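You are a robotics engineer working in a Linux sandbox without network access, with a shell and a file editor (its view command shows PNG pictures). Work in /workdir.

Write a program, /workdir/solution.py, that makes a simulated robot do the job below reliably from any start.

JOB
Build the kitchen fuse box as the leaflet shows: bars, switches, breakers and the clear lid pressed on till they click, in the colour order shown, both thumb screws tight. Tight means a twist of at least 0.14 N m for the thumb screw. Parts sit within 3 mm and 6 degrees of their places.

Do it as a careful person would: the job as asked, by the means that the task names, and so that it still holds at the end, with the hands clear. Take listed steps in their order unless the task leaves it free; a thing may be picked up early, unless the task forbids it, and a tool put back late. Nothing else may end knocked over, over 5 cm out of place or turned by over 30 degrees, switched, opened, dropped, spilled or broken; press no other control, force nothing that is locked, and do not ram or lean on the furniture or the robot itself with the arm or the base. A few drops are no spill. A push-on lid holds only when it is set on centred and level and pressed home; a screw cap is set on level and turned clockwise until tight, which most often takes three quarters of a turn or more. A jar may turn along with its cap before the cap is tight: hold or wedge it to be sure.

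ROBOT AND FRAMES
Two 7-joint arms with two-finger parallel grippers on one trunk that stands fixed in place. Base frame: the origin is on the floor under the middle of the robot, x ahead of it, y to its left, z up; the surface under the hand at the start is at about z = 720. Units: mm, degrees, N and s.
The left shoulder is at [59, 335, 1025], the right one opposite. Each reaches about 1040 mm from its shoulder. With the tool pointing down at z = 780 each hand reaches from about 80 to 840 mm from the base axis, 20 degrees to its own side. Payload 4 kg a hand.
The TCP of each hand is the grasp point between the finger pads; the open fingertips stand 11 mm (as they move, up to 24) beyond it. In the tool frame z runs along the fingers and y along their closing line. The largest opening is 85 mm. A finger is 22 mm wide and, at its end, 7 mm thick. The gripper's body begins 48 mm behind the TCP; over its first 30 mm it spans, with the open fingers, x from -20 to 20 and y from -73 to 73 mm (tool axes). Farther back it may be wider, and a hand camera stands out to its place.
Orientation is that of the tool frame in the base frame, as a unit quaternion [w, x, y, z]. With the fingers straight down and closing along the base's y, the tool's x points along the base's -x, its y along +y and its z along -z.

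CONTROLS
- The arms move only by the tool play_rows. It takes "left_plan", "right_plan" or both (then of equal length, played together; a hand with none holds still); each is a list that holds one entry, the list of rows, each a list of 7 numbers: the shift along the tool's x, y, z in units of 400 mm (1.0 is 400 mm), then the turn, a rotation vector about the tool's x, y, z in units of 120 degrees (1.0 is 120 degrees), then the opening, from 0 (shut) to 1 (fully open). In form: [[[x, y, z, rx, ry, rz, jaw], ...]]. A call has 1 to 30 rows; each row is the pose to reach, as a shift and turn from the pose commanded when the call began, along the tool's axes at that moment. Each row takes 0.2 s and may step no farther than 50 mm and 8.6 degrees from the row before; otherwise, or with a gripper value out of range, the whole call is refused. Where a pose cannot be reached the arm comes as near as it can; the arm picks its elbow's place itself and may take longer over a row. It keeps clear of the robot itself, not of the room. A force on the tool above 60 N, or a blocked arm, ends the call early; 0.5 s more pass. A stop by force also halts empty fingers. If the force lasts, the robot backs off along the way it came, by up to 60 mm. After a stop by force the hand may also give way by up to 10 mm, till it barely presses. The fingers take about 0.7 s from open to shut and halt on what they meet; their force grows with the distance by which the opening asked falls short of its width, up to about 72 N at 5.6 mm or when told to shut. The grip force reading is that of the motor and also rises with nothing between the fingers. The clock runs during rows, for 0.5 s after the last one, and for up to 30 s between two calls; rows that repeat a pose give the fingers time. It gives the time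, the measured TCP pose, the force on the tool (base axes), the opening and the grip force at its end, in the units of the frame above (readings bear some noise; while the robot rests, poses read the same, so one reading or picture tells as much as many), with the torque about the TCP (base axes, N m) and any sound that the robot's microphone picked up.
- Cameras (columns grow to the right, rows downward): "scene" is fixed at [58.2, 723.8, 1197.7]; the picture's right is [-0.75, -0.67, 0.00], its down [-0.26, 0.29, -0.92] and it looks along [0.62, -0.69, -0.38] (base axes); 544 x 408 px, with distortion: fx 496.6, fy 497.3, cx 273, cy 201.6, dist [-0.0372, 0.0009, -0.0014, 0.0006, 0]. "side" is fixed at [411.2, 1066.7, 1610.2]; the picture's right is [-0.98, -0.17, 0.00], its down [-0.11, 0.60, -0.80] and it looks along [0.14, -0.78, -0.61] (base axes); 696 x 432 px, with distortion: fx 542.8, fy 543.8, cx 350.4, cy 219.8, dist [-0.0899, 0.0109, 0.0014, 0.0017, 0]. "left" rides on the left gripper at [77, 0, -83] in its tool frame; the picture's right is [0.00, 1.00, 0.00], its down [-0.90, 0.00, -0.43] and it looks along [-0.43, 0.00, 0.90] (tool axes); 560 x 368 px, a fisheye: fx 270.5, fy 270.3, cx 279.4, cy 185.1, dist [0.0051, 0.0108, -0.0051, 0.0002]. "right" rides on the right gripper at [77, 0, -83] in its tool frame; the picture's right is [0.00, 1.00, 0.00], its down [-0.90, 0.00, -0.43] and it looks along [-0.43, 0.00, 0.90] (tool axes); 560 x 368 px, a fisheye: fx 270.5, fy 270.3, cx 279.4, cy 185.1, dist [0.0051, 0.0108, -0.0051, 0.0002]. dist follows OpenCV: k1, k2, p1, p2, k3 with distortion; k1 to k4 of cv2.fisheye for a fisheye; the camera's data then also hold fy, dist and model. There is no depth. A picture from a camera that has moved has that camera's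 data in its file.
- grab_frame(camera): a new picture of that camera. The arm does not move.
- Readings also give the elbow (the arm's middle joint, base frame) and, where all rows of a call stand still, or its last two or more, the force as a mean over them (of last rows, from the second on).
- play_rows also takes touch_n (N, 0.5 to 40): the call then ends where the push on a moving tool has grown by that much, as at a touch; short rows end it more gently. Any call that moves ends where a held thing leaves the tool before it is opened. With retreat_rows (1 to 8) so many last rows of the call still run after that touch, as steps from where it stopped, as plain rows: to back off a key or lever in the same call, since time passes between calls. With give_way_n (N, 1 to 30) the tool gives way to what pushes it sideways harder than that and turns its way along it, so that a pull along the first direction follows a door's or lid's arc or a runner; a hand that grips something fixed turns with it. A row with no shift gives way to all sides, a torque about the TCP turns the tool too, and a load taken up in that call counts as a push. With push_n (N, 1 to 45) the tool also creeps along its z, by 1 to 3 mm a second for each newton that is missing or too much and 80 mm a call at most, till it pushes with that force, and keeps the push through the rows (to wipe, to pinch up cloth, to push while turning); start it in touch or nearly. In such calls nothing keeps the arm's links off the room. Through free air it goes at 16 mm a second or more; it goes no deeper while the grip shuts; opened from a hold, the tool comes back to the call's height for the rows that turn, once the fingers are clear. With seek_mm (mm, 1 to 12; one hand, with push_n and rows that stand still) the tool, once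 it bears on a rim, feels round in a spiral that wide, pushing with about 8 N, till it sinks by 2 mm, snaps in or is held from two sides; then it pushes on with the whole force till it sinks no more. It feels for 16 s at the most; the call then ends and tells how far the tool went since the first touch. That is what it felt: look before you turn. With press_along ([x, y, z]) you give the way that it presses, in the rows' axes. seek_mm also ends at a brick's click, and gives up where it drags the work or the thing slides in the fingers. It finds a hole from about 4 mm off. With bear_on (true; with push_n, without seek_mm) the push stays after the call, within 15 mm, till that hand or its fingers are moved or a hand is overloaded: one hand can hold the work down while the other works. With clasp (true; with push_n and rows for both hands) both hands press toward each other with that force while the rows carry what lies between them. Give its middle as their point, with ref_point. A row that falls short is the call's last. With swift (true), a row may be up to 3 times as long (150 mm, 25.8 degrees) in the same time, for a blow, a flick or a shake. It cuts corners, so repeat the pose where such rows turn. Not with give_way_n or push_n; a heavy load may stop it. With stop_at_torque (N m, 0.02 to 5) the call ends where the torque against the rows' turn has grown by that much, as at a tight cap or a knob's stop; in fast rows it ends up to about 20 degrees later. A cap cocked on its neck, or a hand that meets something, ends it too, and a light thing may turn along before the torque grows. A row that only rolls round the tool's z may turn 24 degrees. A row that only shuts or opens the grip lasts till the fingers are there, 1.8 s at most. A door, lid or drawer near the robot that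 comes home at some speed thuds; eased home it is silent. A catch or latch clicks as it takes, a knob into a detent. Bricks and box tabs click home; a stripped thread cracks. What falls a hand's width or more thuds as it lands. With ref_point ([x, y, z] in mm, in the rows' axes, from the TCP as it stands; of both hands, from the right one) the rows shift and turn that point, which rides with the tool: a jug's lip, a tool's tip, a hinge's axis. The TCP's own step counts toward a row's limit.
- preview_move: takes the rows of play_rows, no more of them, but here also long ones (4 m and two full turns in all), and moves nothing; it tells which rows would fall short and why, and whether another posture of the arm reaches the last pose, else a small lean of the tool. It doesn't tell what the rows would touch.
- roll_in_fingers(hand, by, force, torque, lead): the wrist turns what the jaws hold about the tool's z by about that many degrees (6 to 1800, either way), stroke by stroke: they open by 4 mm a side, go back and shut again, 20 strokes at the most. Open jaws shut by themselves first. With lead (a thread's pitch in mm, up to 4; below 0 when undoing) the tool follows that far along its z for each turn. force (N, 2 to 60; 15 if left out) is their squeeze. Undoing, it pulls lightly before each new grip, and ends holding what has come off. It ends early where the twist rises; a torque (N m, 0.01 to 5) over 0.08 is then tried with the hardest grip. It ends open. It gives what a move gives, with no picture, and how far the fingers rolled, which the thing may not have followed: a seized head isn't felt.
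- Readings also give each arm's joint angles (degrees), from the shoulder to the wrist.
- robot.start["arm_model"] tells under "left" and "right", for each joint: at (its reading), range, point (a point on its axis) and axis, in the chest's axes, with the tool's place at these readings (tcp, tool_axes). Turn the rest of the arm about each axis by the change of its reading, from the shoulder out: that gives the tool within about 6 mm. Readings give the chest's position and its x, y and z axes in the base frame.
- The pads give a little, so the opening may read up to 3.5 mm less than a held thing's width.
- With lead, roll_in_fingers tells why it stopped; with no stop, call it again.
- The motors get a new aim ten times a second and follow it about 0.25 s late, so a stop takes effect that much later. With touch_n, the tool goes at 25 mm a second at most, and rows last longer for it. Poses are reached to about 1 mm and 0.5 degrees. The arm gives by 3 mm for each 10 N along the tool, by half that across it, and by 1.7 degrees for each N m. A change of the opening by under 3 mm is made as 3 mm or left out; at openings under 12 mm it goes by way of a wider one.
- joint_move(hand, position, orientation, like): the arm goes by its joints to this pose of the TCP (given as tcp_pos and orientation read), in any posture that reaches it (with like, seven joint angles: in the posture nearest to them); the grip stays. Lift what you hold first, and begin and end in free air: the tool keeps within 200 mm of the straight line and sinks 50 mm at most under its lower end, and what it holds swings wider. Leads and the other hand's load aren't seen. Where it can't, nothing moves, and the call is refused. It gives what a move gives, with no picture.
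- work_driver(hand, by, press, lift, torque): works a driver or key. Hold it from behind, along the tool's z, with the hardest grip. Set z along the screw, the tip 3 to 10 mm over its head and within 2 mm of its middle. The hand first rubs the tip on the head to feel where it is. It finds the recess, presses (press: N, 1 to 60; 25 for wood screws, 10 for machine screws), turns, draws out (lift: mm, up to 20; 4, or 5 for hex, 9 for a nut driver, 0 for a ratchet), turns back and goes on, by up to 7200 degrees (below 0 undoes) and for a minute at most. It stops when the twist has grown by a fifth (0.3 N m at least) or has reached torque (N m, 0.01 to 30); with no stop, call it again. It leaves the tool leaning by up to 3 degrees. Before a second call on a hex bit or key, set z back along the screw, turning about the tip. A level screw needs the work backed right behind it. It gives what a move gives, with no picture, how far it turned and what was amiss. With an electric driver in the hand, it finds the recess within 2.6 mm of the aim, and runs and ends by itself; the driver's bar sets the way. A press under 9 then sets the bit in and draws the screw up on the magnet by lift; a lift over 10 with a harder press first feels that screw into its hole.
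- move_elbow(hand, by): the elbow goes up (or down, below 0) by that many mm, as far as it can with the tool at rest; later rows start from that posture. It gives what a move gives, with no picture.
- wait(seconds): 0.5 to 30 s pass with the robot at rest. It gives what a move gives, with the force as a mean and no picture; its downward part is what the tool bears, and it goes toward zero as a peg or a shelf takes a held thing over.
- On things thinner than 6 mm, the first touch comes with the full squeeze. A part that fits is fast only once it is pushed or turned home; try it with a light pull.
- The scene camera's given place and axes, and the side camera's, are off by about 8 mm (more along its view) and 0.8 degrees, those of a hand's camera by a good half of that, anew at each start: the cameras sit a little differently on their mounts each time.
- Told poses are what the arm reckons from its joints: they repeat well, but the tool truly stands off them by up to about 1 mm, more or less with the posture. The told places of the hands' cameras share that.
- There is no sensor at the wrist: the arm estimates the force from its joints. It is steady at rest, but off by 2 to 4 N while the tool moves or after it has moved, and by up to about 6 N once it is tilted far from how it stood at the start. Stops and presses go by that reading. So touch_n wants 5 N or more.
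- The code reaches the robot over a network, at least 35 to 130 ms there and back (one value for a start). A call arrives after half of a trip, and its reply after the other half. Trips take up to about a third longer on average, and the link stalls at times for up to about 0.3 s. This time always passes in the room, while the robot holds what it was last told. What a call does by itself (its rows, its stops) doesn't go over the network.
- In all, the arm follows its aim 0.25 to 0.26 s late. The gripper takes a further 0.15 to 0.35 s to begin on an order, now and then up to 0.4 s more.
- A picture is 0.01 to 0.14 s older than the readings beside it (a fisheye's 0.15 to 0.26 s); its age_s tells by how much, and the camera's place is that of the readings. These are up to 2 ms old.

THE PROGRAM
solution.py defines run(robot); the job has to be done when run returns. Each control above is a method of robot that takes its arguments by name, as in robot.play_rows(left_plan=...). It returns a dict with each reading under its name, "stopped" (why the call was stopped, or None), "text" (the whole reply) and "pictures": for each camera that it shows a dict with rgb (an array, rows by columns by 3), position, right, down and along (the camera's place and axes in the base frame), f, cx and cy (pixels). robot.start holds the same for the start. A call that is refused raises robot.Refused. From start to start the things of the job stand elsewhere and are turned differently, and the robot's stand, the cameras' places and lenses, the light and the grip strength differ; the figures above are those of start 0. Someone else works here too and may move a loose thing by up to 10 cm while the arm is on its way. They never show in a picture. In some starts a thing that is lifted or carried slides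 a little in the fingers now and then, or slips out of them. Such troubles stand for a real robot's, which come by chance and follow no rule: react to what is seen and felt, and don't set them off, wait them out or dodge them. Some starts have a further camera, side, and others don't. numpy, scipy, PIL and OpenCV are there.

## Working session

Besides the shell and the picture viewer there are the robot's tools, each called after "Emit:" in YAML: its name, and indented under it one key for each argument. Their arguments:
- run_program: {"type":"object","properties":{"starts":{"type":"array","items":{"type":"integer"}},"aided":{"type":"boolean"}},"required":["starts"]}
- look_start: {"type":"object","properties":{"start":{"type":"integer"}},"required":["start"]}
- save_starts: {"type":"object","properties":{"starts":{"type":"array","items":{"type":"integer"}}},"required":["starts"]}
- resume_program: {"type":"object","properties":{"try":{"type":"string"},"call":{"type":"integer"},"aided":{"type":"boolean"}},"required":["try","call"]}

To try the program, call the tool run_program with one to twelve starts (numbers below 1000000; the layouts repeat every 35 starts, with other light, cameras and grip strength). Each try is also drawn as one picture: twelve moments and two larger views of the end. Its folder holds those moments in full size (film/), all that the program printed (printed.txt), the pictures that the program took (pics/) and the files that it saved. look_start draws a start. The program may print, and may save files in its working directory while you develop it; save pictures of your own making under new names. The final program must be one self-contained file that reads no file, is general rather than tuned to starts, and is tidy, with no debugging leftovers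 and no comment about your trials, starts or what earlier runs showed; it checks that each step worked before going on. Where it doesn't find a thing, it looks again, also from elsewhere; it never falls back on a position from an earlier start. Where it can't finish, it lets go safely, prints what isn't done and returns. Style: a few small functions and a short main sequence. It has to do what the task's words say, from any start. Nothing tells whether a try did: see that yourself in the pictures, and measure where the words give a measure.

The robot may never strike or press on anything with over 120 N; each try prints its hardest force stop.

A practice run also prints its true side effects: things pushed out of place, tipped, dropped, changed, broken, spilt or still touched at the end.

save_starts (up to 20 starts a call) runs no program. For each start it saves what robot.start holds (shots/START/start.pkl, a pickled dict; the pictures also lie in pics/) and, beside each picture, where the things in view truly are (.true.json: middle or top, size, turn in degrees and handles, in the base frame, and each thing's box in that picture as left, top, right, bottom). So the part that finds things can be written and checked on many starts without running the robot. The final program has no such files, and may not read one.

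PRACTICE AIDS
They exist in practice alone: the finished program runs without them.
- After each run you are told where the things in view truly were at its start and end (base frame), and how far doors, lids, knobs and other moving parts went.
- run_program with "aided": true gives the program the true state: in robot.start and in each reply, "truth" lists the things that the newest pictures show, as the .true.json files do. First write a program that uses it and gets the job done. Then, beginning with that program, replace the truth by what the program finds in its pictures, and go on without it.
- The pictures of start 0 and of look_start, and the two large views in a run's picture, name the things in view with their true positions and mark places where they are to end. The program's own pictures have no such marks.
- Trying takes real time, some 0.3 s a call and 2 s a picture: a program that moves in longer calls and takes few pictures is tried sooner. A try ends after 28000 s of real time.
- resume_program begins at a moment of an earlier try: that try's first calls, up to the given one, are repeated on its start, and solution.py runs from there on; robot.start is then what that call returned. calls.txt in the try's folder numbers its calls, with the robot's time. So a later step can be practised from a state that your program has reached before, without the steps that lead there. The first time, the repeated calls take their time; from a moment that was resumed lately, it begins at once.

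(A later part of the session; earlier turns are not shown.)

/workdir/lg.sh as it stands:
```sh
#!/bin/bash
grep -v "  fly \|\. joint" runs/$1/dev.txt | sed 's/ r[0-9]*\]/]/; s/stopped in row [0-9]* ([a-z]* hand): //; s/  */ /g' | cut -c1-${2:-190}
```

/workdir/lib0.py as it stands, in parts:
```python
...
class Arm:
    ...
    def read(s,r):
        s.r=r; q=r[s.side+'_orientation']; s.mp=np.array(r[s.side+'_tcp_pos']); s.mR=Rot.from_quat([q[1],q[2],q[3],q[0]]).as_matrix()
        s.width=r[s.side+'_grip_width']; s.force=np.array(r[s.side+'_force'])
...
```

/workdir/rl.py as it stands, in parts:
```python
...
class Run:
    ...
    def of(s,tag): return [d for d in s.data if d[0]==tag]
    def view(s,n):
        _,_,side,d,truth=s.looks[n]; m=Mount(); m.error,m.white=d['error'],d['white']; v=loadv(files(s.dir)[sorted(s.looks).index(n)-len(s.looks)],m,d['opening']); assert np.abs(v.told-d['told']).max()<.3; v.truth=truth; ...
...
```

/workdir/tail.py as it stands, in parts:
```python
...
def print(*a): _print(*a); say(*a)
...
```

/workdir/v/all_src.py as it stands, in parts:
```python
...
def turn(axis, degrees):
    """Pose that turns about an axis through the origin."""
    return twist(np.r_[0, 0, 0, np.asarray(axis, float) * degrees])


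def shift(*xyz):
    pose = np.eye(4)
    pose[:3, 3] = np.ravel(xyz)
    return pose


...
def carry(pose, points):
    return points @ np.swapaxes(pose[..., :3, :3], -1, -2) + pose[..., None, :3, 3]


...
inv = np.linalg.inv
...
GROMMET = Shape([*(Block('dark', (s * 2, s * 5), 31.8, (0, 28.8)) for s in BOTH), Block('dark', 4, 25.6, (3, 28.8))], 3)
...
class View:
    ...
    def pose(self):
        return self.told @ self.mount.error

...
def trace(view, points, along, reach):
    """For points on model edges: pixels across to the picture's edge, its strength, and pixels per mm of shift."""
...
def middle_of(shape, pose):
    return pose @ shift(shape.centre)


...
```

```bash
cd /workdir; cat src/h_plan.py; cat rl.py; cat t43.py; cat mock.py; cat lg2.sh
```

```text
# ---------------------------------------------------------------- choosing grasps

PLAY = 7
HOP_COST = 3.5
MARGINS, TIGHT = ((2, 4), (5, 12)), ((1, 4), (4, 12))
WRIST = [disc('', 0, 0, 43, (-150, -95)), disc('', 0, 0, 48, (-250, -150)), Block('', (45, 104), 46, (-125, -68))]
Grip = collections.namedtuple('Grip', 'tools costs width')
Hop = collections.namedtuple('Hop', 'arm start grasp width target cost')


def skin(blocks, step, sides=1):
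    """Points over the faces of blocks, or with two sides only along their edges."""
    points = []
    for block in blocks:
        grid = np.array(list(itertools.product(*(np.linspace(-1, 1, int(2 * half / step) + 2) for half in block.half))))
        grid = grid[(np.abs(grid) == 1).sum(1) >= sides]
        if block.round:
            grid[:, :2] /= norm(grid[:, :2]).clip(1)[:, None]
        points.append(block.mid + grid * block.half)
    return np.vstack(points).astype(np.float32)


@functools.cache
def hand_points(width):
    """Points on the fingers, wherever they are while they shut on this width, and points on the rest of the hand."""
    opening, tip = min(width + PLAY, FULL_OPENING), fingertip(width)
    pads, blocks = [Block('', 22, (s * width / 2, s * (opening / 2 + 7)), (tip - 37.5, tip)) for s in BOTH], hand_shape(opening).blocks
    rest, kept = np.r_[skin(blocks[4:], 15), skin(WRIST, 25)], []
    rest = rest[np.argsort(-norm(rest * (2, 1, 1) + 150 * Z))]
    while len(rest):
        kept.append(rest[0])
        rest = rest[norm(rest - rest[0]) > np.clip(-rest[0, 2] / 3, 9, 30)]
    return np.r_[skin(pads, 5.6, 2), skin(blocks[2:4], 8, 2)], np.array(kept)


def clear_of(shape, tools, width, axis=0 * X):
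    """Indices of the tool poses at which the hand touches the shape at most on its faces across the axis."""
    keep = np.arange(len(tools))
    for points, (margin, _) in zip(hand_points(width), MARGINS):
        points = carry(tools[keep], points)
        for mid, half in zip(shape.mids, shape.halves + np.where(axis, -0.5, margin)):
            clear = ~(np.abs(points - mid.astype(np.float32)) < half).all(-1).any(-1)
            keep, points = keep[clear], points[clear]
    return keep


def grip_across(axis, shape, block, sides=BOTH):
    """The tool poses, in a part's frame, at which the pads take one of its blocks; one side will do for a part with twins."""
    width, a, b, tips = 2 * block.half @ axis, np.roll(axis, 1), np.roll(axis, 2), []
    for side, angle in itertools.product(sides, range(0, 360, 15)):
        tip = shift(block.mid) @ turn(axis, angle)
        tip[:3, :3] = tip[:3, :3] @ np.array([side * a, side * axis, -b]).T
        steps = (spread(block.half @ way + 6, np.clip(block.half @ way / 3.5, 1.8, 12)) for way in (a, b))
        tips += [shift(u * a + v * b) @ tip for u, v in itertools.product(*steps)]
    face = np.array([block.mid + (u * a + v * b) * block.half for u, v in itertools.product(spread(1, 1 / 6), repeat=2)])
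    local = carry(inv(tips), face)
    touched = (np.abs(local[..., 0]) < 10) & (np.abs(local[..., 2] + 18.75) < 18)
    share = (touched.mean(1) * max(1, 4 * (block.half @ a) * (block.half @ b) / 450)).clip(0, 1)
    lever = norm(touched @ face / touched.sum(1, keepdims=True).clip(1) - shape.centre)
    tools, costs = np.float32(tips @ shift(0, 0, -fingertip(width)))[share > 0.16], (4 * (1 - share) ** 2 + lever / 40)[share > 0.16]
    keep = clear_of(shape, tools, width, axis)
    return Grip(tools[keep], costs[keep], width)


def pinched(shape, tips, least):
    """For fingertip poses at which the pads would meet a shape nearly face to face: tool poses, slants and widths."""
    local = carry(np.float32(inv(tips)), np.float32(shape.edge))
    x, y, z = np.moveaxis(local, -1, 0)
    between, on_pad, contacts = (np.abs(x) < 12) & (z < 1), (np.abs(x) < 9.5) & (z < -1.5), []
    for side in BOTH:
        met = on_pad & (side * y > np.where(between, side * y, -99).max(1, keepdims=True) - 1)
        contacts.append(np.where(met.any(1)[:, None], (met[:, None] @ local)[:, 0] / met.sum(1, keepdims=True).clip(1), -side * 99))
    across, middle = contacts[0] - contacts[1], (contacts[0] + contacts[1]) / 2
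    slants, widths = norm(across[:, ::2]) / across[:, 1].clip(1), np.ceil(across[:, 1] / 3 + 0.3).astype(int) * 3
    good = (across[:, 1] > least) & (slants < 0.5)
    return (tips @ twist(np.c_[middle * Y - fingertip(least / 0.75) * Z, 0 * middle]))[good], slants[good], widths[good]


class Room:
    """The space that the things on the bench leave to the hands."""

    def __init__(self, arms, things, margins=MARGINS):
        self.arms, self.margins = arms, margins
        self.maps = {margin: height_map(things, margin) for margin in (0, *np.ravel(margins))}

    def costs(self, tools, width, rise=30):
        """For each arm, what speaks against each pose, come to from so far above: lean, stretch, posture and crowding."""
        flat = tools.reshape(-1, 4, 4).astype(np.float32)
        lines = np.array([arm.kinematics.line(flat) for arm in self.arms])
        spans, lean = np.maximum(norm(lines) + 4, norm(lines + rise * Z)), np.degrees(np.arccos(-flat[:, 2, 2].clip(-1, 1)))
        reached = (lean < 63) & (spans < LONGEST_SPAN) & (spans > 330)
        costs, keep = (lean / 45) ** 2 + ((spans - 695).clip(0) / 35) ** 2, np.flatnonzero(reached.any(0))
        for points, (least, ample) in zip(hand_points(width), self.margins):
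            points = carry(flat[keep], points)
            clear = (points[..., 2] - height_at(self.maps[least], points)).min(1) > 0.7 * least
            keep, points = keep[clear], points[clear]
            costs[:, keep] += (1 - (points[..., 2] - height_at(self.maps[ample], points)).min(1) / ample).clip(0, 1)
        total = np.full(costs.shape, np.inf, np.float32)
        for index, arm in enumerate(self.arms):
            own = keep[reached[index, keep]]
            total[index, own] = costs[index, own] + arm.kinematics.postures(flat[own])[1].min(1) / 2
        return np.where(total < 40, total, np.inf).reshape(len(self.arms), *tools.shape[:-2])

    def holds(self, part, grips, pose, rise=30):
        """The costs of holding a part at a pose, by arm, twin and grasp."""
        return np.concatenate([self.costs(pose @ part.twins[:, None] @ grip.tools, grip.width, rise) for grip in grips], -1)

    def reaches(self, part):
        return np.isfinite(self.holds(part, part.grips, part.pose)).any()

    def pinches(self, part):
        """Grasps that meet a small part askew from the robot's side: good enough to lift it out of a tight spot."""
        chance, found = np.random.default_rng(0), []
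        for _ in range(50):
            tips = twist(chance.uniform((-16, 0, -3, 0, 0, 0), (16, 0, 8, 0, 0, 0), (8000, 6)))
            turns = twist(np.zeros((len(tips), 6)))
            turns[:, :3, :3] = Rotation.from_euler('ZXY', chance.uniform((-55, -14, -40), (55, 14, -5), (len(tips), 3)), degrees=True).as_matrix()
            tips = inv(part.pose) @ shift(part.middle) @ turns @ DOWN @ tips
            found.append(pinched(part.shape, tips, 0.75 * part.grips[0].width))
        tools, slants, widths = map(np.concatenate, zip(*found))
        for width in np.unique(widths):
            own = np.flatnonzero(widths == width)
            totals = self.costs(part.pose @ tools[own], width, 10).min(0) + 4 * slants[own]
            best = own[totals.argsort()[:min(np.isfinite(totals).sum(), 20)]]
            yield Grip(tools[best], 4 * slants[best], width)

    def rests(self, part, ups, on_table=False):
        """Poses in which a part can be put down on free stretches of the mat, or lying on the table in front of it."""
        heights, size, spots = self.maps[0], norm(part.shape.high - part.shape.low) / 2, []
        floor, ground = (TABLE, np.roll(heights, -58, 0) > MAT_TOP - 2) if on_table else (MAT_TOP, heights > MAT_TOP - 2)
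        clear, airy, footing = (cv2.distanceTransform(np.uint8(mask), cv2.DIST_L2, 5) for mask in (heights < floor + 2, heights < MAT_TOP + 15, ground))
        space = np.minimum(clear, footing * max(1, size / 75))
        cells = np.argwhere(space[::4, ::4] > 20) * 4
        merit = np.minimum(airy[tuple(cells.T)], 90) + 2 * np.minimum(space[tuple(cells.T)], max(45, size)) - 0.2 * np.abs(cells[:, 0] - 200)
        while len(cells) and len(spots) < 6:
            spots.append(cells[merit.argmax()])
            far = norm(cells - spots[-1]) > 90
            cells, merit = cells[far], merit[far]
        poses = [shift(*(spot + AREA_LOW), floor) @ turn(Z, yaw) @ part.resting(up)
                 for spot, yaw, up in itertools.product(spots, range(0, 360, 30), ups) if not (on_table and up[2] > 0.9)]
        core = part.shape.centre + (part.shape.edge - part.shape.centre) / max(1, size / 50)
        return [pose for pose in poses if min(height_at(clear, carry(pose, part.shape.edge)).min(), height_at(footing, carry(pose, core)).min()) > 4]


def cheapest_hop(room, part, grips, targets, ends, rise=30):
    """The best grasp of a part, and the target to bring it to; ends are the costs at the targets, by arm, twin and grasp."""
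    start = room.holds(part, grips, part.pose, rise) + np.concatenate([grip.costs for grip in grips])
    totals = start.min(1) + np.min(ends, (0, 2), initial=np.inf) if targets else np.array([])
    if not np.isfinite(totals).any():
        return None
    arm, grasp = np.unravel_index(totals.argmin(), totals.shape)
    target, twin = divmod(np.argmin([end[arm, :, grasp] for end in ends]), len(part.twins))
    tool, width = [(tool, grip.width) for grip in grips for tool in grip.tools][grasp]
    return Hop(room.arms[arm], part.pose @ part.twins[start[arm, :, grasp].argmin()], tool, width, targets[target] @ part.twins[twin], totals.min())


def hop_towards(room, part, targets):
    """The first move of the cheapest way to bring a part to one of the targets, with put-downs and new grasps where needed.

    Low targets are preferred, and a last grasp at which the hand's camera looks down on the target.
    """
    quality = np.concatenate([grip.costs for grip in part.grips])
    sights = unit((np.concatenate([grip.tools for grip in part.grips]) @ CAMERA)[:, :3, 3])
    drawbacks = quality * part.snaps + 12 * (1 - sights[:, 2].clip(0) ** 2) ** 4
    ends = [1.5 * room.holds(part, part.grips, target, 50) + drawbacks + (target - targets[0])[2, 3] / 8 for target in targets]
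    hop = cheapest_hop(room, part, part.grips, targets, ends)
    if (hop and hop.cost < HOP_COST + 5) or not room.reaches(part):
        return hop
    rests, stops = [], []
    for on_table in (False, True):
        more = room.rests(part, part.steady_ups, on_table)
        rests, stops = rests + more, stops + [room.holds(part, part.grips, rest) for rest in more]
        later, onward = [], np.min(ends, (0, 2))
        for _ in range(3 if rests else 0):
            later = np.array(stops) + HOP_COST + (np.min(stops, 2) + quality + onward).min((1, 2))[:, None, None, None]
            onward = np.minimum(onward, later.min((0, 2)))
        if hop := cheapest_hop(room, part, part.grips, targets + rests, [*ends, *later]):
            return hop


def hop_aside(room, part, away_from):
    """A move that puts a part down in the open, well away from a spot, by a square grasp or else askew."""
    rests = room.rests(part, part.steady_ups)
    nearness = [4 * np.clip(1.5 - norm(middle_of(part.shape, rest)[:3, 3] - away_from) / 130, 0, 1) for rest in rests]
    grips = part.grips if room.reaches(part) else list(room.pinches(part))
    return cheapest_hop(room, part, grips, rests, [room.holds(part, grips, rest) + near for rest, near in zip(rests, nearness)], 10)
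exec(open('/workdir/dev.py').read())
SH={'grommet':GROMMET,'thumb screw':SCREW,'cover':COVER,'clear lid':LID,'busbar':BUSBAR,'blue bar':bar_shape('blue'),'green bar':bar_shape('green'),**{k:module_shape(*v) for k,v in KIND.items()}}
NAMES=['grommet']*3+['blue bar','green bar','busbar']+[r[0] for r in RAIL]+['cover','thumb screw','thumb screw','clear lid']
class Run:
    def __init__(s,name):
        s.dir=glob.glob(f'/workdir/runs/{name}')[0]; s.log,s.data=pickle.load(open(s.dir+'/log.pkl','rb')); s.looks={d[1]:d for d in s.data if d[0]=='look'}
    def of(s,tag): return [d for d in s.data if d[0]==tag]
    def view(s,n):
        _,_,side,d,truth=s.looks[n]; m=Mount(); m.error,m.white=d['error'],d['white']; v=loadv(files(s.dir)[sorted(s.looks).index(n)-len(s.looks)],m,d['opening']); assert np.abs(v.told-d['told']).max()<.3; v.truth=truth; v.n=n; v.side=side; return v
def state_things(st,but=()):
    loads=[a['load'] for a in st['arms']]
    return [(BASE,st['box'])]+[(SH[NAMES[i]],p[0]) for i,p in enumerate(st['parts']) if p[0] is not None and i not in but and i not in loads]
exec(open('rl.py').read())
r=Run('021_start37'); v=r.view(169); pose=r.of('wayup')[0][2]
over = shift(GROMMET.centre) @ turn(X, 180) @ shift(-GROMMET.centre); pose=pose@over
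core = GROMMET.blocks[-1]
_, back, up = carry(inv(pose), v.pose[None, :3, 3])[0] - GROMMET.high * Z
line = np.array([(0, reach * back / up - np.sign(back) * core.half[1], GROMMET.high[2]) for reach in (5.5, 1.5, -2)])
print(back,up,line,v.tones(carry(pose,line)), v.project(carry(pose,line)))
c=v.project(middle_of(GROMMET,pose)[:3,3]).astype(int); crop=(c[0]-45,c[1]-45,c[0]+45,c[1]+45)
a=overlay(v,[(GROMMET,pose)],crop=crop,scale=6); b=overlay(v,[(GROMMET,pose)],crop=crop,scale=6,dots=False)
b=np.clip((b/255.)**.6*255,0,255).astype(np.uint8)
for p in v.project(carry(pose,line)): cv2.circle(b,tuple(((p-crop[:2]+.5)*6).astype(int)),2,(255,0,0),-1)
sheet([a,b,v.rgb.astype(np.uint8)],3)
exec(open('/workdir/dev.py').read())
class Refused(Exception): pass
class Mock:
    Refused=Refused
    def __init__(s,k):
        s.start=pickle.load(open(f'shots/{k}/start.pkl','rb')); s.r=dict(s.start); s.t=0; s.n=0; s.thing=0; s.kin={d:Kinematics(s.start,d) for d in('left','right')}; s.pose={}; s.swings=0; s.strokes=0
        for d in s.kin:
            T=shift(s.r[d+'_tcp_pos']); T[:3,:3]=Rotation.from_quat(np.roll(s.r[d+'_orientation'],-1)).as_matrix(); s.pose[d]=T
    def put(s,d,T,like=None):
        s.pose[d]=T; s.r[d+'_tcp_pos']=T[:3,3].tolist(); s.r[d+'_orientation']=np.roll(Rotation.from_matrix(T[:3,:3]).as_quat(),1).tolist()
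        J=s.kin[d].postures(T)[0]; old=np.array(s.r[d+'_joint angles'] if like is None else like); j=J[np.abs(J-old).sum(1).argmin()]; s.r[d+'_joint angles']=j
        if like is None and np.abs(j-old).max()>90: print('   joint jump',old.round(),j.round())
        if norm(s.kin[d].line(T))>736: print('   span',norm(s.kin[d].line(T)))
    def play_rows(s,**kw):
        d='left' if 'left_plan' in kw else 'right'; rows=np.array(kw[d+'_plan'][0]); s.n+=1; assert len(rows)<=30
        P=np.r_[[s.pose[d]],s.pose[d]@twist(rows[:,:6]*np.repeat([400,120],3))]; st=apart(P[1:],P[:-1])
        assert norm(st[:,:3]).max()<50 and norm(st[:,3:]).max()<8.6*(1+2*bool(kw.get('swift'))),st
        for T in P[1:]: s.put(d,T)
        w=max(rows[-1,6]*85,s.thing if d==s.side else 0); s.t+=.6+np.maximum(.2,norm(st[:,:3])/25*('touch_n' in kw)).sum()+.8*(len(rows)==1 and w!=s.r[d+'_grip_width']); s.r[d+'_grip_width']=w
        s.r['text']='heard: snap' if 'push_n' in kw else ''; s.r['stopped']=None
        if 'stop_at_torque' in kw:
            s.strokes+=1
            if s.strokes%24 in(0,22,23): s.put(d,P[1],s.r[d+'_joint angles']); s.r['stopped']='torque'
        return dict(s.r)
    side='left'
    def joint_move(s,hand,position,orientation,like):
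        T=shift(position); T[:3,:3]=Rotation.from_quat(np.roll(orientation,-1)).as_matrix(); s.put(hand,T,like); s.t+=2.5; s.swings+=1; s.r['text']=''; return dict(s.r)
    def grab_frame(s,camera):
        p=dict(s.start['pictures'][camera]); C=s.pose[camera]@CAMERA; p.update(position=C[:3,3],right=C[:3,0],down=C[:3,1],along=C[:3,2]); s.pics=getattr(s,'pics',0)+1; return dict(pictures={camera:p})
def survey_(b):
    box,poses=pickle.load(open(f'v/det{K}.pkl','rb')); box=shift(box[0,3],box[1,3],732); list(b.overview((0,0,0))); [list(b.peer(a,box[:3,3],270,CALIBRATION)) for a in b.arms[::-1]]; print('survey',M.t,M.swings)
    b.mat.place(box); b.base.place(box); b.scenery=[Thing('leaflet',LEAFLET,poses[-2]),Thing('s',SURROUNDINGS,box)]
    for p,pose in zip(b.parts,poses): p.place(laid_flat(p.shape,pose)); p.sure=pose[2,2]>.9
Bench.survey=survey_
def search_(b,p):
    arm=min(b.arms,key=lambda arm:norm(arm.kinematics.shoulder-p.middle)); list(b.peer(arm,p.middle,185,ALL_ROUND)); p.sure=True
Bench.search=search_
Bench.sight=lambda b,p,v,g,*s:p.place(g[0])
Bench.box_in=lambda b,v,*h:b.base.pose
look_at_load=lambda a:a.look()
_pick=pick; _t=tighten
def pick(b,p,h): M.thing,M.side,M.fresh=h.width,h.arm.side,False; print('  hop',p.name,h.arm.side,round(M.t),M.swings) if V else 0; _pick(b,p,h)
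def tighten(b,p):
    M.fresh=True; M.thing=19.8; tr=b.travel
    def travel(a,*g): M.side=a.side; tr(a,*g)
    b.travel=travel; _t(b,p); del b.travel
_tk=turn_knob
def turn_knob(*a):
    g,f,t=_tk(*a); M.strokes+=1; return g,f,0.25*(M.strokes%24 in(0,23))
V=len(sys.argv)==2
for K in map(int,sys.argv[1:]):
    M=Mock(K); t=time.time(); run(M); print(K,'sim',round(M.t),'calls',M.n,'pics',M.pics,'swings',M.swings,'cpu',round(time.time()-t),flush=True)
#!/bin/bash
./lg.sh $1 ${2:-170} | grep -v "^ *[a-z].* up\[" | grep -v " box \[\|load \[\| pressed \|FITTED" | sed 's/ TRUE [a-z ]*/ T/; s/\. play_ //; s/ M \[[^]]*\]//; s/ F \[[^]]*\]//; s/ yaw-\?[0-9.]* tilt/ tilt/' | awk '/knob/{printf "%s ", $4; next}{print}' | cut -c1-330
```

```bash
cd /workdir; ls runs; grep -l "way up" runs/*/dev.txt; grep -h "way up" runs/*/dev.txt; cat dev.py | head -60
```

```text
002_start1
004_start0
005_start0
006_start0
006_start1
006_start2
006_start3
007_start10
007_start11
007_start12
007_start13
007_start14
007_start4
007_start5
007_start6
007_start7
007_start8
007_start9
008_start15
008_start16
008_start17
008_start18
008_start19
008_start20
008_start21
008_start22
008_start23
008_start24
009_start25
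009_start26
009_start27
009_start28
009_start29
009_start30
009_start31
009_start32
009_start33
009_start34
010_start0
011_start0
012_start0
013_start1
013_start2
014_start1
015_start1
016_start1
017_start1
017_start2
018_start1
018_start2
019_start38
019_start58
020_start38
021_start37
021_start39
runs/018_start2/dev.txt
runs/021_start37/dev.txt
[207 t387 r531]   way up [ 583.9 -389.5  746.3] up[ 0. -0.  1.] yaw-119 TRUE cable grommet [-0.9 -1.5 -0.3] yaw60.0 tilt0
[169 t337 r432]   way up [ 576.8 -392.7  746.2] up[-0.  0. -1.] yaw60 TRUE cable grommet [ 2.2  0.7 -0.2] yaw59.0 tilt0
import os,glob,json,pickle,sys,time
import numpy as np, cv2
def source(): return ''.join(open(f).read() for f in sorted(glob.glob('/workdir/'+os.environ.get('SRC','src')+'/*.py')))
exec(compile(source(),'all_src','exec'),globals())
open('/workdir/v/all_src.py','w').write(source())
def files(run): return [f for f in sorted(glob.glob(f'{run}/pics/*.png'),key=lambda f:int(f.split('/')[-1].split('_')[0])) if '/000_' not in f]
def loadv(f,mount=None,opening=85.2):
    p=json.load(open(f.replace('.png','.json'))); p['rgb']=cv2.imread(f)[...,::-1].copy()
    v=View(p,mount or Mount(),opening); v.name=f; return v
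def rundir(s): return glob.glob(f'/workdir/runs/00[6-9]_start{s}')[0]
def truth(s):
    th={}
    for f in glob.glob(f'/workdir/shots/{s}/pics/*.true.json'):
        for t in json.load(open(f))['things']: th[(t['name'],tuple(t['centre']))]=t
    return list(th.values())
def y0of(s): return [t for t in truth(s) if t['name']=='busbar'][0]['centre'][1]-20
def survey(s,cal=True):
    M={k:Mount() for k in('left','right')}
    if cal:
        for k,e in pickle.load(open('/workdir/v/mounts.pkl','rb'))[s].items(): M[k].error=e
    return [loadv(f,M['left' if 'left' in f else 'right']) for f in files(rundir(s))],M
def overlay(v,items,others=(),crop=None,scale=3,size=None,dots=True,pad=8):
    pts=[]
    for k,(s,T) in enumerate(items):
        keep=seen_edges(v,s,T,[i for j,i in enumerate(items) if j!=k]+list(others))
        P=carry(T,s.edge[keep]); A=s.edge_along[keep]@T[:3,:3].T
        pts.append(np.stack([v.project(P-.5*A),v.project(P+.5*A)],1))
    pts=np.vstack(pts)
    if crop is None:
        q=pts.reshape(-1,2) if len(pts) else np.array([[0,0],[560,368]])
        crop=(*np.maximum(q.min(0)-pad,0).astype(int),*np.minimum(q.max(0)+pad,[560,368]).astype(int))
    x0,y0,x1,y1=crop
    if size: scale=min(size[0]/(x1-x0),size[1]/(y1-y0))
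    M=np.array([[scale,0,(0.5-x0)*scale-.5],[0,scale,(0.5-y0)*scale-.5]])
    im=cv2.warpAffine(v.rgb.clip(0,255).astype(np.uint8),M,size or (int((x1-x0)*scale),int((y1-y0)*scale)),flags=cv2.INTER_CUBIC)
    if dots:
        for a,b in pts@M[:,:2].T+M[:,2]: cv2.line(im,tuple((a*16).astype(int)),tuple((b*16).astype(int)),(255,0,255),1,cv2.LINE_AA,4)
    return im
def sheet(ims,cols,name='v/a.png'):
    h=max(i.shape[0] for i in ims); w=max(i.shape[1] for i in ims)
    ims=[np.pad(i,((0,h-i.shape[0]),(0,w-i.shape[1]),(0,0))) for i in ims]
    while len(ims)%cols: ims.append(ims[0]*0)
    cv2.imwrite(name,np.vstack([np.hstack(ims[i:i+cols]) for i in range(0,len(ims),cols)])[...,::-1])
def label(im,t):
    cv2.putText(im,str(t),(3,14),0,0.5,(255,255,0),1,cv2.LINE_AA); return im
np.set_printoptions(precision=2,suppress=True,linewidth=160)
KIND={'main switch':('red',2),'earth leakage switch':('yellow',2),'purple breaker':('purple',1),'blue breaker':('blue',1),'black breaker':('dark',1),'orange breaker':('orange',1),'green breaker':('green',1),'blank module':('grey',1)}
def ortho(vs,xr,yr,z,res=1.,grid=0,origin=(0,0)):
    u,w=np.meshgrid(np.arange(yr[1],yr[0],-res),np.arange(xr[1],xr[0],-res)); P=np.stack([w+origin[0],u+origin[1],0*u+z],-1)
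    best=np.full(u.shape,1e9); out=np.zeros(u.shape+(3,),np.uint8)
    for v in vs:
        px=v.project(P); ok=v.inside(px)&(px[...,1]<232)|v.inside(px)&(np.abs(px[...,0]-280)<60)&(px[...,1]<300); d=norm(P-v.pose[:3,3])+1e4*~ok; m=d<best
        out[m]=cv2.remap(v.rgb,px.astype(np.float32),None,cv2.INTER_CUBIC).clip(0,255)[m]; best=np.minimum(best,d)
    if grid:
        for y in range(int(np.ceil(yr[0]/grid))*grid,yr[1],grid):
            c=int((yr[1]-y)/res); out[::4,c%out.shape[1]]=(255,0,255); cv2.putText(out,str(y),(c+2,12),0,.4,(255,255,0),1)
        for x in range(int(np.ceil(xr[0]/grid))*grid,xr[1],grid):
            c=int((xr[1]-x)/res); out[c%out.shape[0],::4]=(255,0,255); cv2.putText(out,str(x),(2,c-2),0,.4,(255,255,0),1)
    return out
```

```bash
cd /workdir; OMP_NUM_THREADS=1 python3 t43.py; sed -n '/^def tighten/,$p' src_ctx8/k_skills.py; cat ed.py
```

```text
112.25775108301022 146.62098367065693 [[  0.    -8.59  28.8 ]
 [  0.   -11.65  28.8 ]
 [  0.   -14.33  28.8 ]] [[-0.02  0.05 -0.44]
 [-0.09 -0.15 -0.49]
 [-0.11 -0.23 -0.51]] [[279.4  250.97]
 [279.4  254.3 ]
 [279.39 257.16]]
def tighten(bench, screw):
    """Turns a screw that stands in its hole down, stroke by stroke, until it resists three times running."""
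    grip, count = screw.grips[0], len(screw.twins)
    costs = bench.room(screw).holds(screw, [grip], bench.base.pose @ screw.seat, 40)
    costs = np.max([np.roll(costs, k, 1) for k in range(STROKE)], 0) + grip.costs
    if not np.isfinite(costs).any():
        raise Trouble('there is no room to turn the screw')
    arm, twin, grasp = np.unravel_index(costs.argmin(), costs.shape)
    arm, angles = bench.arms[arm], (twin - np.arange(STROKE)) * 360 / count
    stroke = np.array([shift(0, 0, THREAD_PITCH * (angle - angles[-1]) / 360) @ screw.seat @ turn(Z, angle) @ grip.tools[grasp] for angle in angles])
    bench.travel(arm, shift(0, 0, 45) @ bench.base.pose @ stroke[0], *bench.base.pose @ stroke)
    stroke, stalls = bench.box_in(arm.look()) @ stroke, 0
    if lower(arm, stroke[0], jaw=grip.width + PLAY + 2) > 3:
        screw.lose('is not free for the fingers')
    for _ in range(40):
        arm.move(arm.pose, *stroke[1:], jaw=grip.width - SQUEEZE, stop_at_torque=TIGHT_TWIST, swift=not stalls)
        done, gripped = norm(apart(stroke, arm.pose)[:, 3:]).argmin(), arm.width > grip.width - 2
        stalls = stalls + 1 if 'torque' in arm.stopped and (done < 5 or not stalls) else 0
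        arm.move(arm.pose, *stroke[:max(done, 1)][::-1], jaw=grip.width + PLAY + 2, swift=True)
        if stalls == 3 or not gripped:
            break
    withdraw(arm)
    if stalls < 3:
        screw.lose('does not get tight')
    screw.fit_in(bench.base.pose)
def sub(p,a,b):
    import glob; p=glob.glob(f'/workdir/src/{p}_*.py')[0] if len(p)==1 else p
    s=open(p).read(); assert s.count(a)==1,(p,a,s.count(a)); open(p,'w').write(s.replace(a,b))
def between(p,a,b,new):
    import glob; p=glob.glob(f'/workdir/src/{p}_*.py')[0] if len(p)==1 else p
    s=open(p).read(); i=s.index(a); j=s.index(b,i) if b else len(s); open(p,'w').write(s[:i]+new+s[j:])
```

View /workdir/v/a.png

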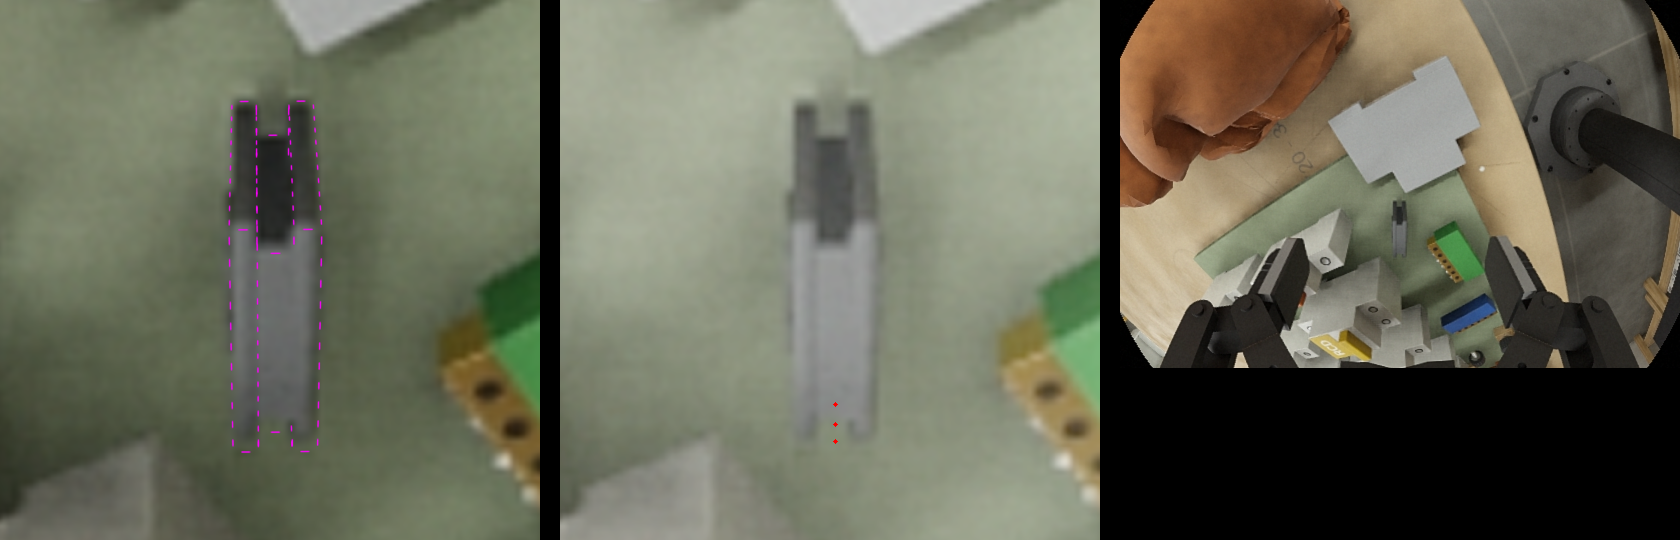

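```bash
cd /workdir; cat > t47.py <<'E'
exec(open('rl.py').read())
over = shift(GROMMET.centre) @ turn(X, 180) @ shift(-GROMMET.centre)
def rises(view,pose,reach=2.5):
    middle=middle_of(GROMMET,pose); back=np.sign(carry(inv(middle),view.pose[None,:3,3])[0,1])
    out=[]
    for sy,sz in ((1,-1),(1,1),(-1,1)):
        pts=carry(middle,np.array([(0,12.8,12.9),(3.5,15.9,14.4),(-3.5,15.9,14.4)])*(1,sy*back,sz))
        g,s,sl=trace(view,pts,np.tile(middle[:3,0],(3,1)),reach)
        r=g/sl[:,2]; out.append((r[0]-r[1:].mean(),r,s))
    return out
for name,n in (('021_start37',169),('018_start2',207)):
    r=Run(name); v=r.view(n); pose=r.of('wayup')[0][2]
    if pose[2,2]<0: pose=pose@over
    for reach in (2,3):
        print(name,reach)
        for o in rises(v,pose,reach): print('  ',round(o[0],2),o[1],o[2])
E
OMP_NUM_THREADS=1 python3 t47.py; ./lg2.sh 021_start37 | sed -n 20,75p
```

```text
021_start37 2
   2.04 [ 2.15 -0.01  0.23] [0.98 0.94 0.96]
   1.19 [-0.39 -1.47 -1.69] [0.97 0.92 0.94]
   0.31 [-0.77 -1.67 -0.48] [0.4  0.55 0.47]
021_start37 3
   2.04 [ 2.15 -0.01  0.23] [0.98 0.94 0.96]
   1.19 [-0.39 -1.47 -1.69] [0.97 0.92 0.94]
   0.31 [-0.77 -1.67 -0.48] [0.4  0.55 0.47]
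018_start2 2
   1.65 [2.51 0.79 0.92] [0.89 0.95 0.97]
   1.5 [ 1.1  -0.35 -0.45] [0.94 0.9  0.88]
   0.06 [-0.38 -0.84 -0.02] [0.26 0.38 0.42]
018_start2 3
   1.65 [2.51 0.79 0.92] [0.89 0.95 0.97]
   1.5 [ 1.1  -0.35 -0.45] [0.94 0.9  0.88]
   0.06 [-0.38 -0.84 -0.02] [0.26 0.38 0.42]
[237 t479] found [ 542.8 -291.4 737. ] up[1. 0. 0.] yaw0 0.62 T[1.2 0.4 0. ] tilt90
[237 t479] HOP grommet [ 542.8 -291.4 737. ] up[1. 0. 0.] yaw0 left w32 lean 30>60 cost 8.1 to [ 580. -392. 746.4] up [0. 0. 1.]
[243 t495] sight grommet [ 1.6 2.5 -0.4 0. 0. -1.4] [0.43, 0.44] T[-0.4 -2.1 0.4] tilt90
[256 t522] touch8 [ 559.9 -381.8 775.4] touch
[256 t522] lower short 11.5
[256 t522] Trouble: something is in the way of the grommet
[264 t538] search grommet [584.3 100.5 737. ] up[1. 0. 0.] yaw90
[276 t558] found [583.6 100.1 737. ] up[ 1. -0. -0.] yaw92 0.60 T[ 0.4 -1.1 0. ] tilt90
[276 t558] HOP grommet [583.6 100.1 737. ] up[ 1. -0. -0.] yaw92 left w32 lean 30>60 cost 8.9 to [ 580. -392. 746.4] up [0. 0. 1.]
[281 t575] sight grommet [-0.9 1.3 -0.5 -0. -0. -0. ] [0.46, 0.46] T[ 1.3 -2.4 0.5] tilt90
[291 t594] touch8 [ 559.1 -381.8 774.9] touch
[291 t594] lower short 12.3
[291 t594] Trouble: something is in the way of the grommet
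[299 t609] search grommet [ 544.2 -287.1 737. ] up[ 1. -0. 0.] yaw-0
[315 t640] found [ 541.8 -285.9 737. ] up[ 1. -0. -0.] yaw89 0.60 T[ 2.2 -2.1 0. ] tilt90
[315 t640] HOP grommet [ 541.8 -285.9 737. ] up[ 1. -0. -0.] yaw89 right w29 lean 0>0 cost 15.9 to [584. 100. 737.] up [-1. -0. 0.]
[320 t658] sight grommet [ 1. -1.1 0.1 0. -0. 1.1] [0.47, 0.46] T[ 1.2 -1. -0.1] tilt90
[325 t666] Trouble: the grommet was not grasped as planned
[325 t666] GIVING UP grommet
[325 t666] HOP grommet [540. -67.4 746.4] up[-0. 0. 1.] yaw-90 right w32 lean 15>15 cost 4.6 to [790. -93.9 773. ] up [0. 0. 1.]
[329 t672] sight grommet [-0.4 0.2 -0.3 -0. 0.1 -0.6] [0.7, 0.7] T[ 0.4 -0.8 -0.1] tilt0
[343 t690] touch6 [784.1 -94.4 808.7] touch
[343 t690] in at [-0.9 -0.1 25.1 -0.1 0.1 0.1] release 16.0
[350 t698] sight grommet [-0.7 0.1 0.1 -0. -0.7 0.5] [0.79, 0.33, 0.73] T[ 2. -0.6 2.8] tilt0
[350 t698] check [0.7 0.9]
[350 t698] search blue bar [ 575.3 -250.4 739. ] up[ 1. -0. 0.] yaw11
[362 t718] found [ 574.1 -250.8 739. ] up[ 1. -0. 0.] yaw11 0.67 T[ 0.9 -0.2 0. ] tilt90
[362 t718] HOP blue bar [ 574.1 -250.8 739. ] up[ 1. -0. 0.] yaw11 right w27 lean 0>0 cost 22.8 to [ 492. -236. 727.] up [-1. -0. 0.]
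[366 t729] sight blue bar [ 0.5 -0.2 -0.6 0. -0. -0.1] [0.64, 0.64] T[ 0.4 -0. 0.6] tilt90
[378 t747] HOP blue bar [ 492.5 -235.8 727. ] up[-1. 0. -0.] yaw-90 left w56 lean 60>30 cost 16.9 to [584. 100. 745.5] up [0. 0. 1.]
[384 t764] sight blue bar [ 1.3 0.9 -0.5 -0. 0. -0.6] [0.53, 0.52] T[ 0.3 -1.1 0.5] tilt90
[386 t768] lower short 1.3
[398 t794] HOP blue bar [583.3 100.3 745.5] up[-0. -0. 1.] yaw30 left w56 lean 30>30 cost 6.9 to [762.5 3.1 748.5] up [0. 0. 1.]
[404 t805] sight blue bar [ 1. -0.4 -0.2 0.1 0. -0.9] [0.47, 0.48] T[-0.3 -1.9 0.7] tilt0
[420 t832] touch6 [759.7 1.7 773.8] touch
[422 t835] touch6 [759.9 1.7 773.9] touch
[424 t837] touch6 [759.2 1.6 770.5] touch
[424 t837] in at [-0.3 -0.3 2.5 0.2 -0.2 0.1] release 0.0
[425 t840] push_25 [758.8 1.8 769.1] heard: snap
[427 t843] search green bar [ 553.6 -338.9 739. ] up[ 1. -0. -0.] yaw-87
[441 t870] found [ 570. -372.9 739. ] up[ 1. -0. 0.] yaw-87 0.70 T[ 2. -1.1 0. ] tilt90
[441 t870] HOP green bar [ 570. -372.9 739. ] up[ 1. -0. 0.] yaw-87 right w56 lean 0>0 cost 19.6 to [ 568. -372. 739.] up [1. 0. 0.]
[445 t880] sight green bar [ 1.1 0.6 -0.3 -0. -0. -0.5] [0.61, 0.61] T[ 0.8 -1.6 0.3] tilt90
[458 t905] HOP green bar [ 567.4 -371.8 739. ] up[ 1. 0. -0.] yaw60 left w56 lean 45>45 cost 13.7 to [ 568. -372. 745.5] up [0. 0. 1.]
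[465 t928] sight green bar [ 2.2 1.9 -2. 0. 0. -0.2] [0.44, 0.44] T[ 0.4 -2. 2. ] tilt90
[477 t951] HOP green bar [ 568.6 -371.8 745.5] up[-0. -0. 1.] yaw-120 right w56 lean 15>15 cost 4.7 to [762.5 -80.9 748.5] up [0. 0. 1.]
[485 t965] sight green bar [-0.6 -1.1 -0.4 0. 0. -0.2] [0.51, 0.51] T[ 0. -0.1 0.9] tilt0
[499 t987] touch6 [758.5 -81. 768.7] touch
[499 t987] in at [ 0.3 -0.2 3.3 -0.2 0.2 0.1] release 0.0
[500 t989] push_25 [758.3 -81. 768.3] 
[501 t991] push_35 [758.6 -81.4 765.1] heard: snap
[503 t995] HOP busbar [591.8 -19.3 742.8] up[-0. 0. 1.] yaw90 left w12 lean 0>0 cost 1.9 to [663.5 -11. 745.8] up [0. 0. 1.]
[511 t1010] sight busbar [-0.4 1.1 -2. -0.2 0. 0.1] [0.58, 0.58] T[ 0.6 -1.8 2.2] tilt0
[525 t1030] touch6 [653.6 30.6 774.4] touch
[525 t1030] in at [ 0.3 0.1 2.7 -0.2 -0.2 -0.2] release 0.0
[532 t1037] sight busbar [-0.3 0.1 -1.4 0.6 -0.3 -0.1] [0.71, 0.71, 0.58] T[ 0.5 -2. 4.1] tilt0
```

```bash
cd /workdir; for r in 021_start37 021_start39; do ./lg2.sh $r | grep -n "screw\|Trouble\|found" | tail -32 | cut -c1-200; echo; done; grep -h "load \[" runs/02*/dev.txt runs/019*/dev.txt | grep -i grommet | sed 's/.*\] \([0-9.]* w[0-9.]*\).*/\1/' | tr '\n' ' '
```

```text
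9:[146 t286] found [504.8 118.7 725. ] up[ 1. -0. -0.] yaw101 0.59 T[ 0.2 -0.7 0. ] tilt90
18:[213 t440] Trouble: the hand has no room with the grommet
20:[237 t479] found [ 542.8 -291.4 737. ] up[1. 0. 0.] yaw0 0.62 T[1.2 0.4 0. ] tilt90
25:[256 t522] Trouble: something is in the way of the grommet
27:[276 t558] found [583.6 100.1 737. ] up[ 1. -0. -0.] yaw92 0.60 T[ 0.4 -1.1 0. ] tilt90
32:[291 t594] Trouble: something is in the way of the grommet
34:[315 t640] found [ 541.8 -285.9 737. ] up[ 1. -0. -0.] yaw89 0.60 T[ 2.2 -2.1 0. ] tilt90
37:[325 t666] Trouble: the grommet was not grasped as planned
46:[362 t718] found [ 574.1 -250.8 739. ] up[ 1. -0. 0.] yaw11 0.67 T[ 0.9 -0.2 0. ] tilt90
60:[441 t870] found [ 570. -372.9 739. ] up[ 1. -0. 0.] yaw-87 0.70 T[ 2. -1.1 0. ] tilt90
116:[719 t1349] found [ 535. -449.5 740.9] up[0. 1. 0.] yaw-19 0.76 T[ 1. -0.5 0.1] tilt90
126:[772 t1445] search thumb screw [ 597.4 -159.3 741.9] up[ 1. -0. 0.] yaw-5
127:[802 t1501] found [ 598.6 -160. 741.9] up[ 1. -0. -0.] yaw-5 0.55 T[107.4 37. 34.1] tilt0
128:[802 t1501] HOP thumb screw [ 598.6 -160. 741.9] up[ 1. -0. -0.] yaw-5 right w33 lean 6>6 cost 0.0 to [ 600. -408. 741.9] up [ 1. -0.3 0. ]
129:[805 t1524] sight thumb screw [ 0.6 -0.1 -0.1 -0. 0. 0.3] [0.45, 0.45] T[106.8 37.2 34.2] tilt0
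130:[810 t1533] Trouble: the thumb screw was not grasped as planned
131:[810 t1533] search thumb screw [ 599.2 -160.2 741.8] up[ 1. -0. -0.] yaw-4
132:[822 t1556] found [ 601.7 -162.4 741.9] up[ 1. -0. -0.] yaw13 0.52 T[104.3 39.4 34.1] tilt0
133:[822 t1556] HOP thumb screw [ 601.7 -162.4 741.9] up[ 1. -0. -0.] yaw13 right w33 lean 6>6 cost 0.1 to [ 600. -408. 741.9] up [1. 0. 0.]
134:[826 t1581] sight thumb screw [ 1.1 0.7 -0. -0. -0. 1.2] [0.34, 0.34] T[103.2 38.7 34.1] tilt0
135:[838 t1600] HOP thumb screw [ 599.9 -408. 741.9] up[ 1. 0. -0.] yaw90 right w20 lean 30>60 cost 4.8 to [ 642.5 -143.9 795.8] up [0. 0. 1.]
136:[844 t1610] sight thumb screw [ 0.1 -2.4 -0.4 0. -0. -1.1] [0.5, 0.5] T[-56. 122.4 -4.5] tilt90
140:[869 t1651] sight thumb screw [ 0.2 1.2 0.6 0.2 -0.2 -27.3] [0.89, 0.77, 0.9] T[ 65. 18.7 -14.7] tilt0
142:-0.02 -0.03 0.14 -0.07 0.04 0.01 -0.04 0.04 0.00 0.03 0.01 0.09 -0.08 -0.06 -0.11 0.01 0.02 -0.03 0.01 0.02 0.10 0.11 0.05 0.11 0.18 0.16 0.13 0.00 -0.03 0.03 0.09 0.21 [972 t1864] HOP thumb screw
143:[978 t1878] sight thumb screw [ 1. 0.6 -0.1 0. 0. -0. ] [0.58, 0.57] T[ -9.9 -104. -9.9] tilt90
145:[999 t1910] sight thumb screw [-2.1 0.3 -0.1 -0. -0.4 1.9] [0.91, 0.71, 0.92] T[ 22.3 -51.2 -31.6] tilt0

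96:[616 t1122] HOP thumb screw [824.5 35.8 730.2] up[0.7 0.2 0.7] yaw16 right w21 lean 28>58 cost 4.1 to [ 600. -360. 741.9] up [0.9 0.5 0. ]
97:[622 t1148] Trouble: the thumb screw is not where it was
98:[622 t1148] HOP thumb screw [824.5 35.8 730.2] up[0.7 0.2 0.7] yaw16 right w21 lean 28>58 cost 4.1 to [ 600. -360. 741.9] up [0.9 0.5 0. ]
99:[622 t1148] search thumb screw [824.5 35.8 730.2] up[0.7 0.2 0.7] yaw16
100:[638 t1195] found [824.3 35.8 730.6] up[0.7 0.2 0.7] yaw16 0.56 T[-34.3 -26.8 26.4] tilt0
101:[638 t1195] HOP thumb screw [824.3 35.8 730.6] up[0.7 0.2 0.7] yaw16 right w21 lean 28>59 cost 4.2 to [ 600. -360. 741.9] up [0.9 0.5 0. ]
102:[646 t1226] Trouble: the thumb screw is not where it was
103:[646 t1226] HOP thumb screw [824.3 35.8 730.6] up[0.7 0.2 0.7] yaw16 right w21 lean 28>59 cost 4.2 to [ 600. -360. 741.9] up [0.9 0.5 0. ]
104:[646 t1226] search thumb screw [824.3 35.8 730.6] up[0.7 0.2 0.7] yaw16
105:[662 t1273] found [824.5 35.7 729.9] up[0.7 0.2 0.7] yaw21 0.53 T[-34.5 -26.7 27.1] tilt0
106:[662 t1273] HOP thumb screw [824.5 35.7 729.9] up[0.7 0.2 0.7] yaw21 right w21 lean 26>60 cost 4.5 to [ 600. -360. 741.9] up [0.9 0.5 0. ]
107:[670 t1304] Trouble: the thumb screw is not where it was
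108:[670 t1304] HOP thumb screw [824.5 35.7 729.9] up[0.7 0.2 0.7] yaw21 right w21 lean 26>60 cost 4.5 to [ 600. -360. 741.9] up [0.9 0.5 0. ]
109:[670 t1304] search thumb screw [824.5 35.7 729.9] up[0.7 0.2 0.7] yaw21
110:[696 t1366] found [820.3 45.3 729.9] up[ 1. -0. -0.] yaw-158 0.52 T[-30.3 18.7 27.1] tilt0
111:[696 t1366] HOP thumb screw [820.3 45.3 729.9] up[ 1. -0. -0.] yaw-158 left w18 lean 19>14 cost 2.3 to [ 564. -184. 741.9] up [1. 0.3 0. ]
112:[699 t1387] sight thumb screw [ 0.2 -0.5 -0.1 0. 0. -0.2] [0.57, 0.58] T[-30.4 19.1 27.2] tilt0
119:[737 t1443] search thumb screw [575.6 -89.5 741.9] up[ 1. -0. -0.] yaw-51
120:[753 t1474] found [575.7 -90. 741.9] up[ 1. 0. -0.] yaw-50 0.55 T[130.3 17. 34.1] tilt0
121:[753 t1474] HOP thumb screw [575.7 -90. 741.9] up[ 1. 0. -0.] yaw-50 left w20 lean 30>30 cost 12.0 to [684. 312. 741.9] up [ 0. -1. 0.]
122:[761 t1497] sight thumb screw [-0.9 0.7 -0. 0. -0. -0.4] [0.54, 0.48] T[131.1 16.4 34.1] tilt0
123:[775 t1519] HOP thumb screw [683.8 312.4 741.9] up[ 0. -1. 0.] yaw83 left w20 lean 45>45 cost 4.5 to [643.2 -95.3 795.8] up [0. 0. 1.]
124:[779 t1526] sight thumb screw [-0.5 2.4 -1.2 -0. 0. -0.5] [0.59, 0.58] T[ 22.7 -212.7 30.3] tilt0
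128:[805 t1567] sight thumb screw [ 0.2 -0.3 -0.1 -0.6 -0.1 0. ] [0.86, 0.77, 0.84] T[ 64.3 23.2 -13.8] tilt0
130:0.00 0.01 -0.04 0.04 0.00 0.03 -0.02 -0.01 0.02 -0.01 -0.07 0.02 -0.02 -0.05 -0.05 0.02 0.03 0.01 -0.07 -0.03 0.20 -0.05 0.20 [885 t1733] HOP thumb screw [ 564.1 -184.5 743.2] up[ 1. 0.3 -0. ] yaw
131:[889 t1742] sight thumb screw [ 1. -2.7 -0.5 0. 0. -10. ] [0.59, 0.61] T[140.9 114.2 33.3] tilt0
132:[894 t1749] Trouble: the thumb screw was not grasped as planned
133:[894 t1749] search thumb screw [ 565.1 -187.2 742.7] up[ 1. 0.3 -0. ] yaw170
134:[906 t1768] found [ 557.6 -179. 741.9] up[ 1. -0. -0.] yaw-127 0.58 T[148.4 106. 34.1] tilt0
135:[906 t1768] HOP thumb screw [ 557.6 -179. 741.9] up[ 1. -0. -0.] yaw-127 right w20 lean 45>45 cost 6.5 to [770.7 115. 795.8] up [0. 0. 1.]
136:[911 t1778] sight thumb screw [-0.9 1.2 -0.6 0. 0. -1.2] [0.69, 0.69] T[149.3 104.8 34.7] tilt0
138:[933 t1811] sight thumb screw [ 0.8 1. -0.4 0.4 -0.7 -13.7] [0.88, 0.82, 0.88] T[ 18. -50.7 -33.8] tilt0

0.48 w31.9 0.54 w31.9 0.48 w31.9 0.56 w31.9 0.52 w31.9 0.56 w31.9 0.42 w31.9 0.34 w31.9 0.33 w31.9 0.42 w31.9 0.62 w31.9 0.63 w31.9 0.38 w31.9 0.48 w32.0 0.60 w32.0 0.60 w32.0 0.70 w32.0 0.55 w32.0 0.65 w32.0 0.53 w19.7 0.25 w19.6 0.40 w20.0 0.45 w19.6 0.39 w53.6 
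```

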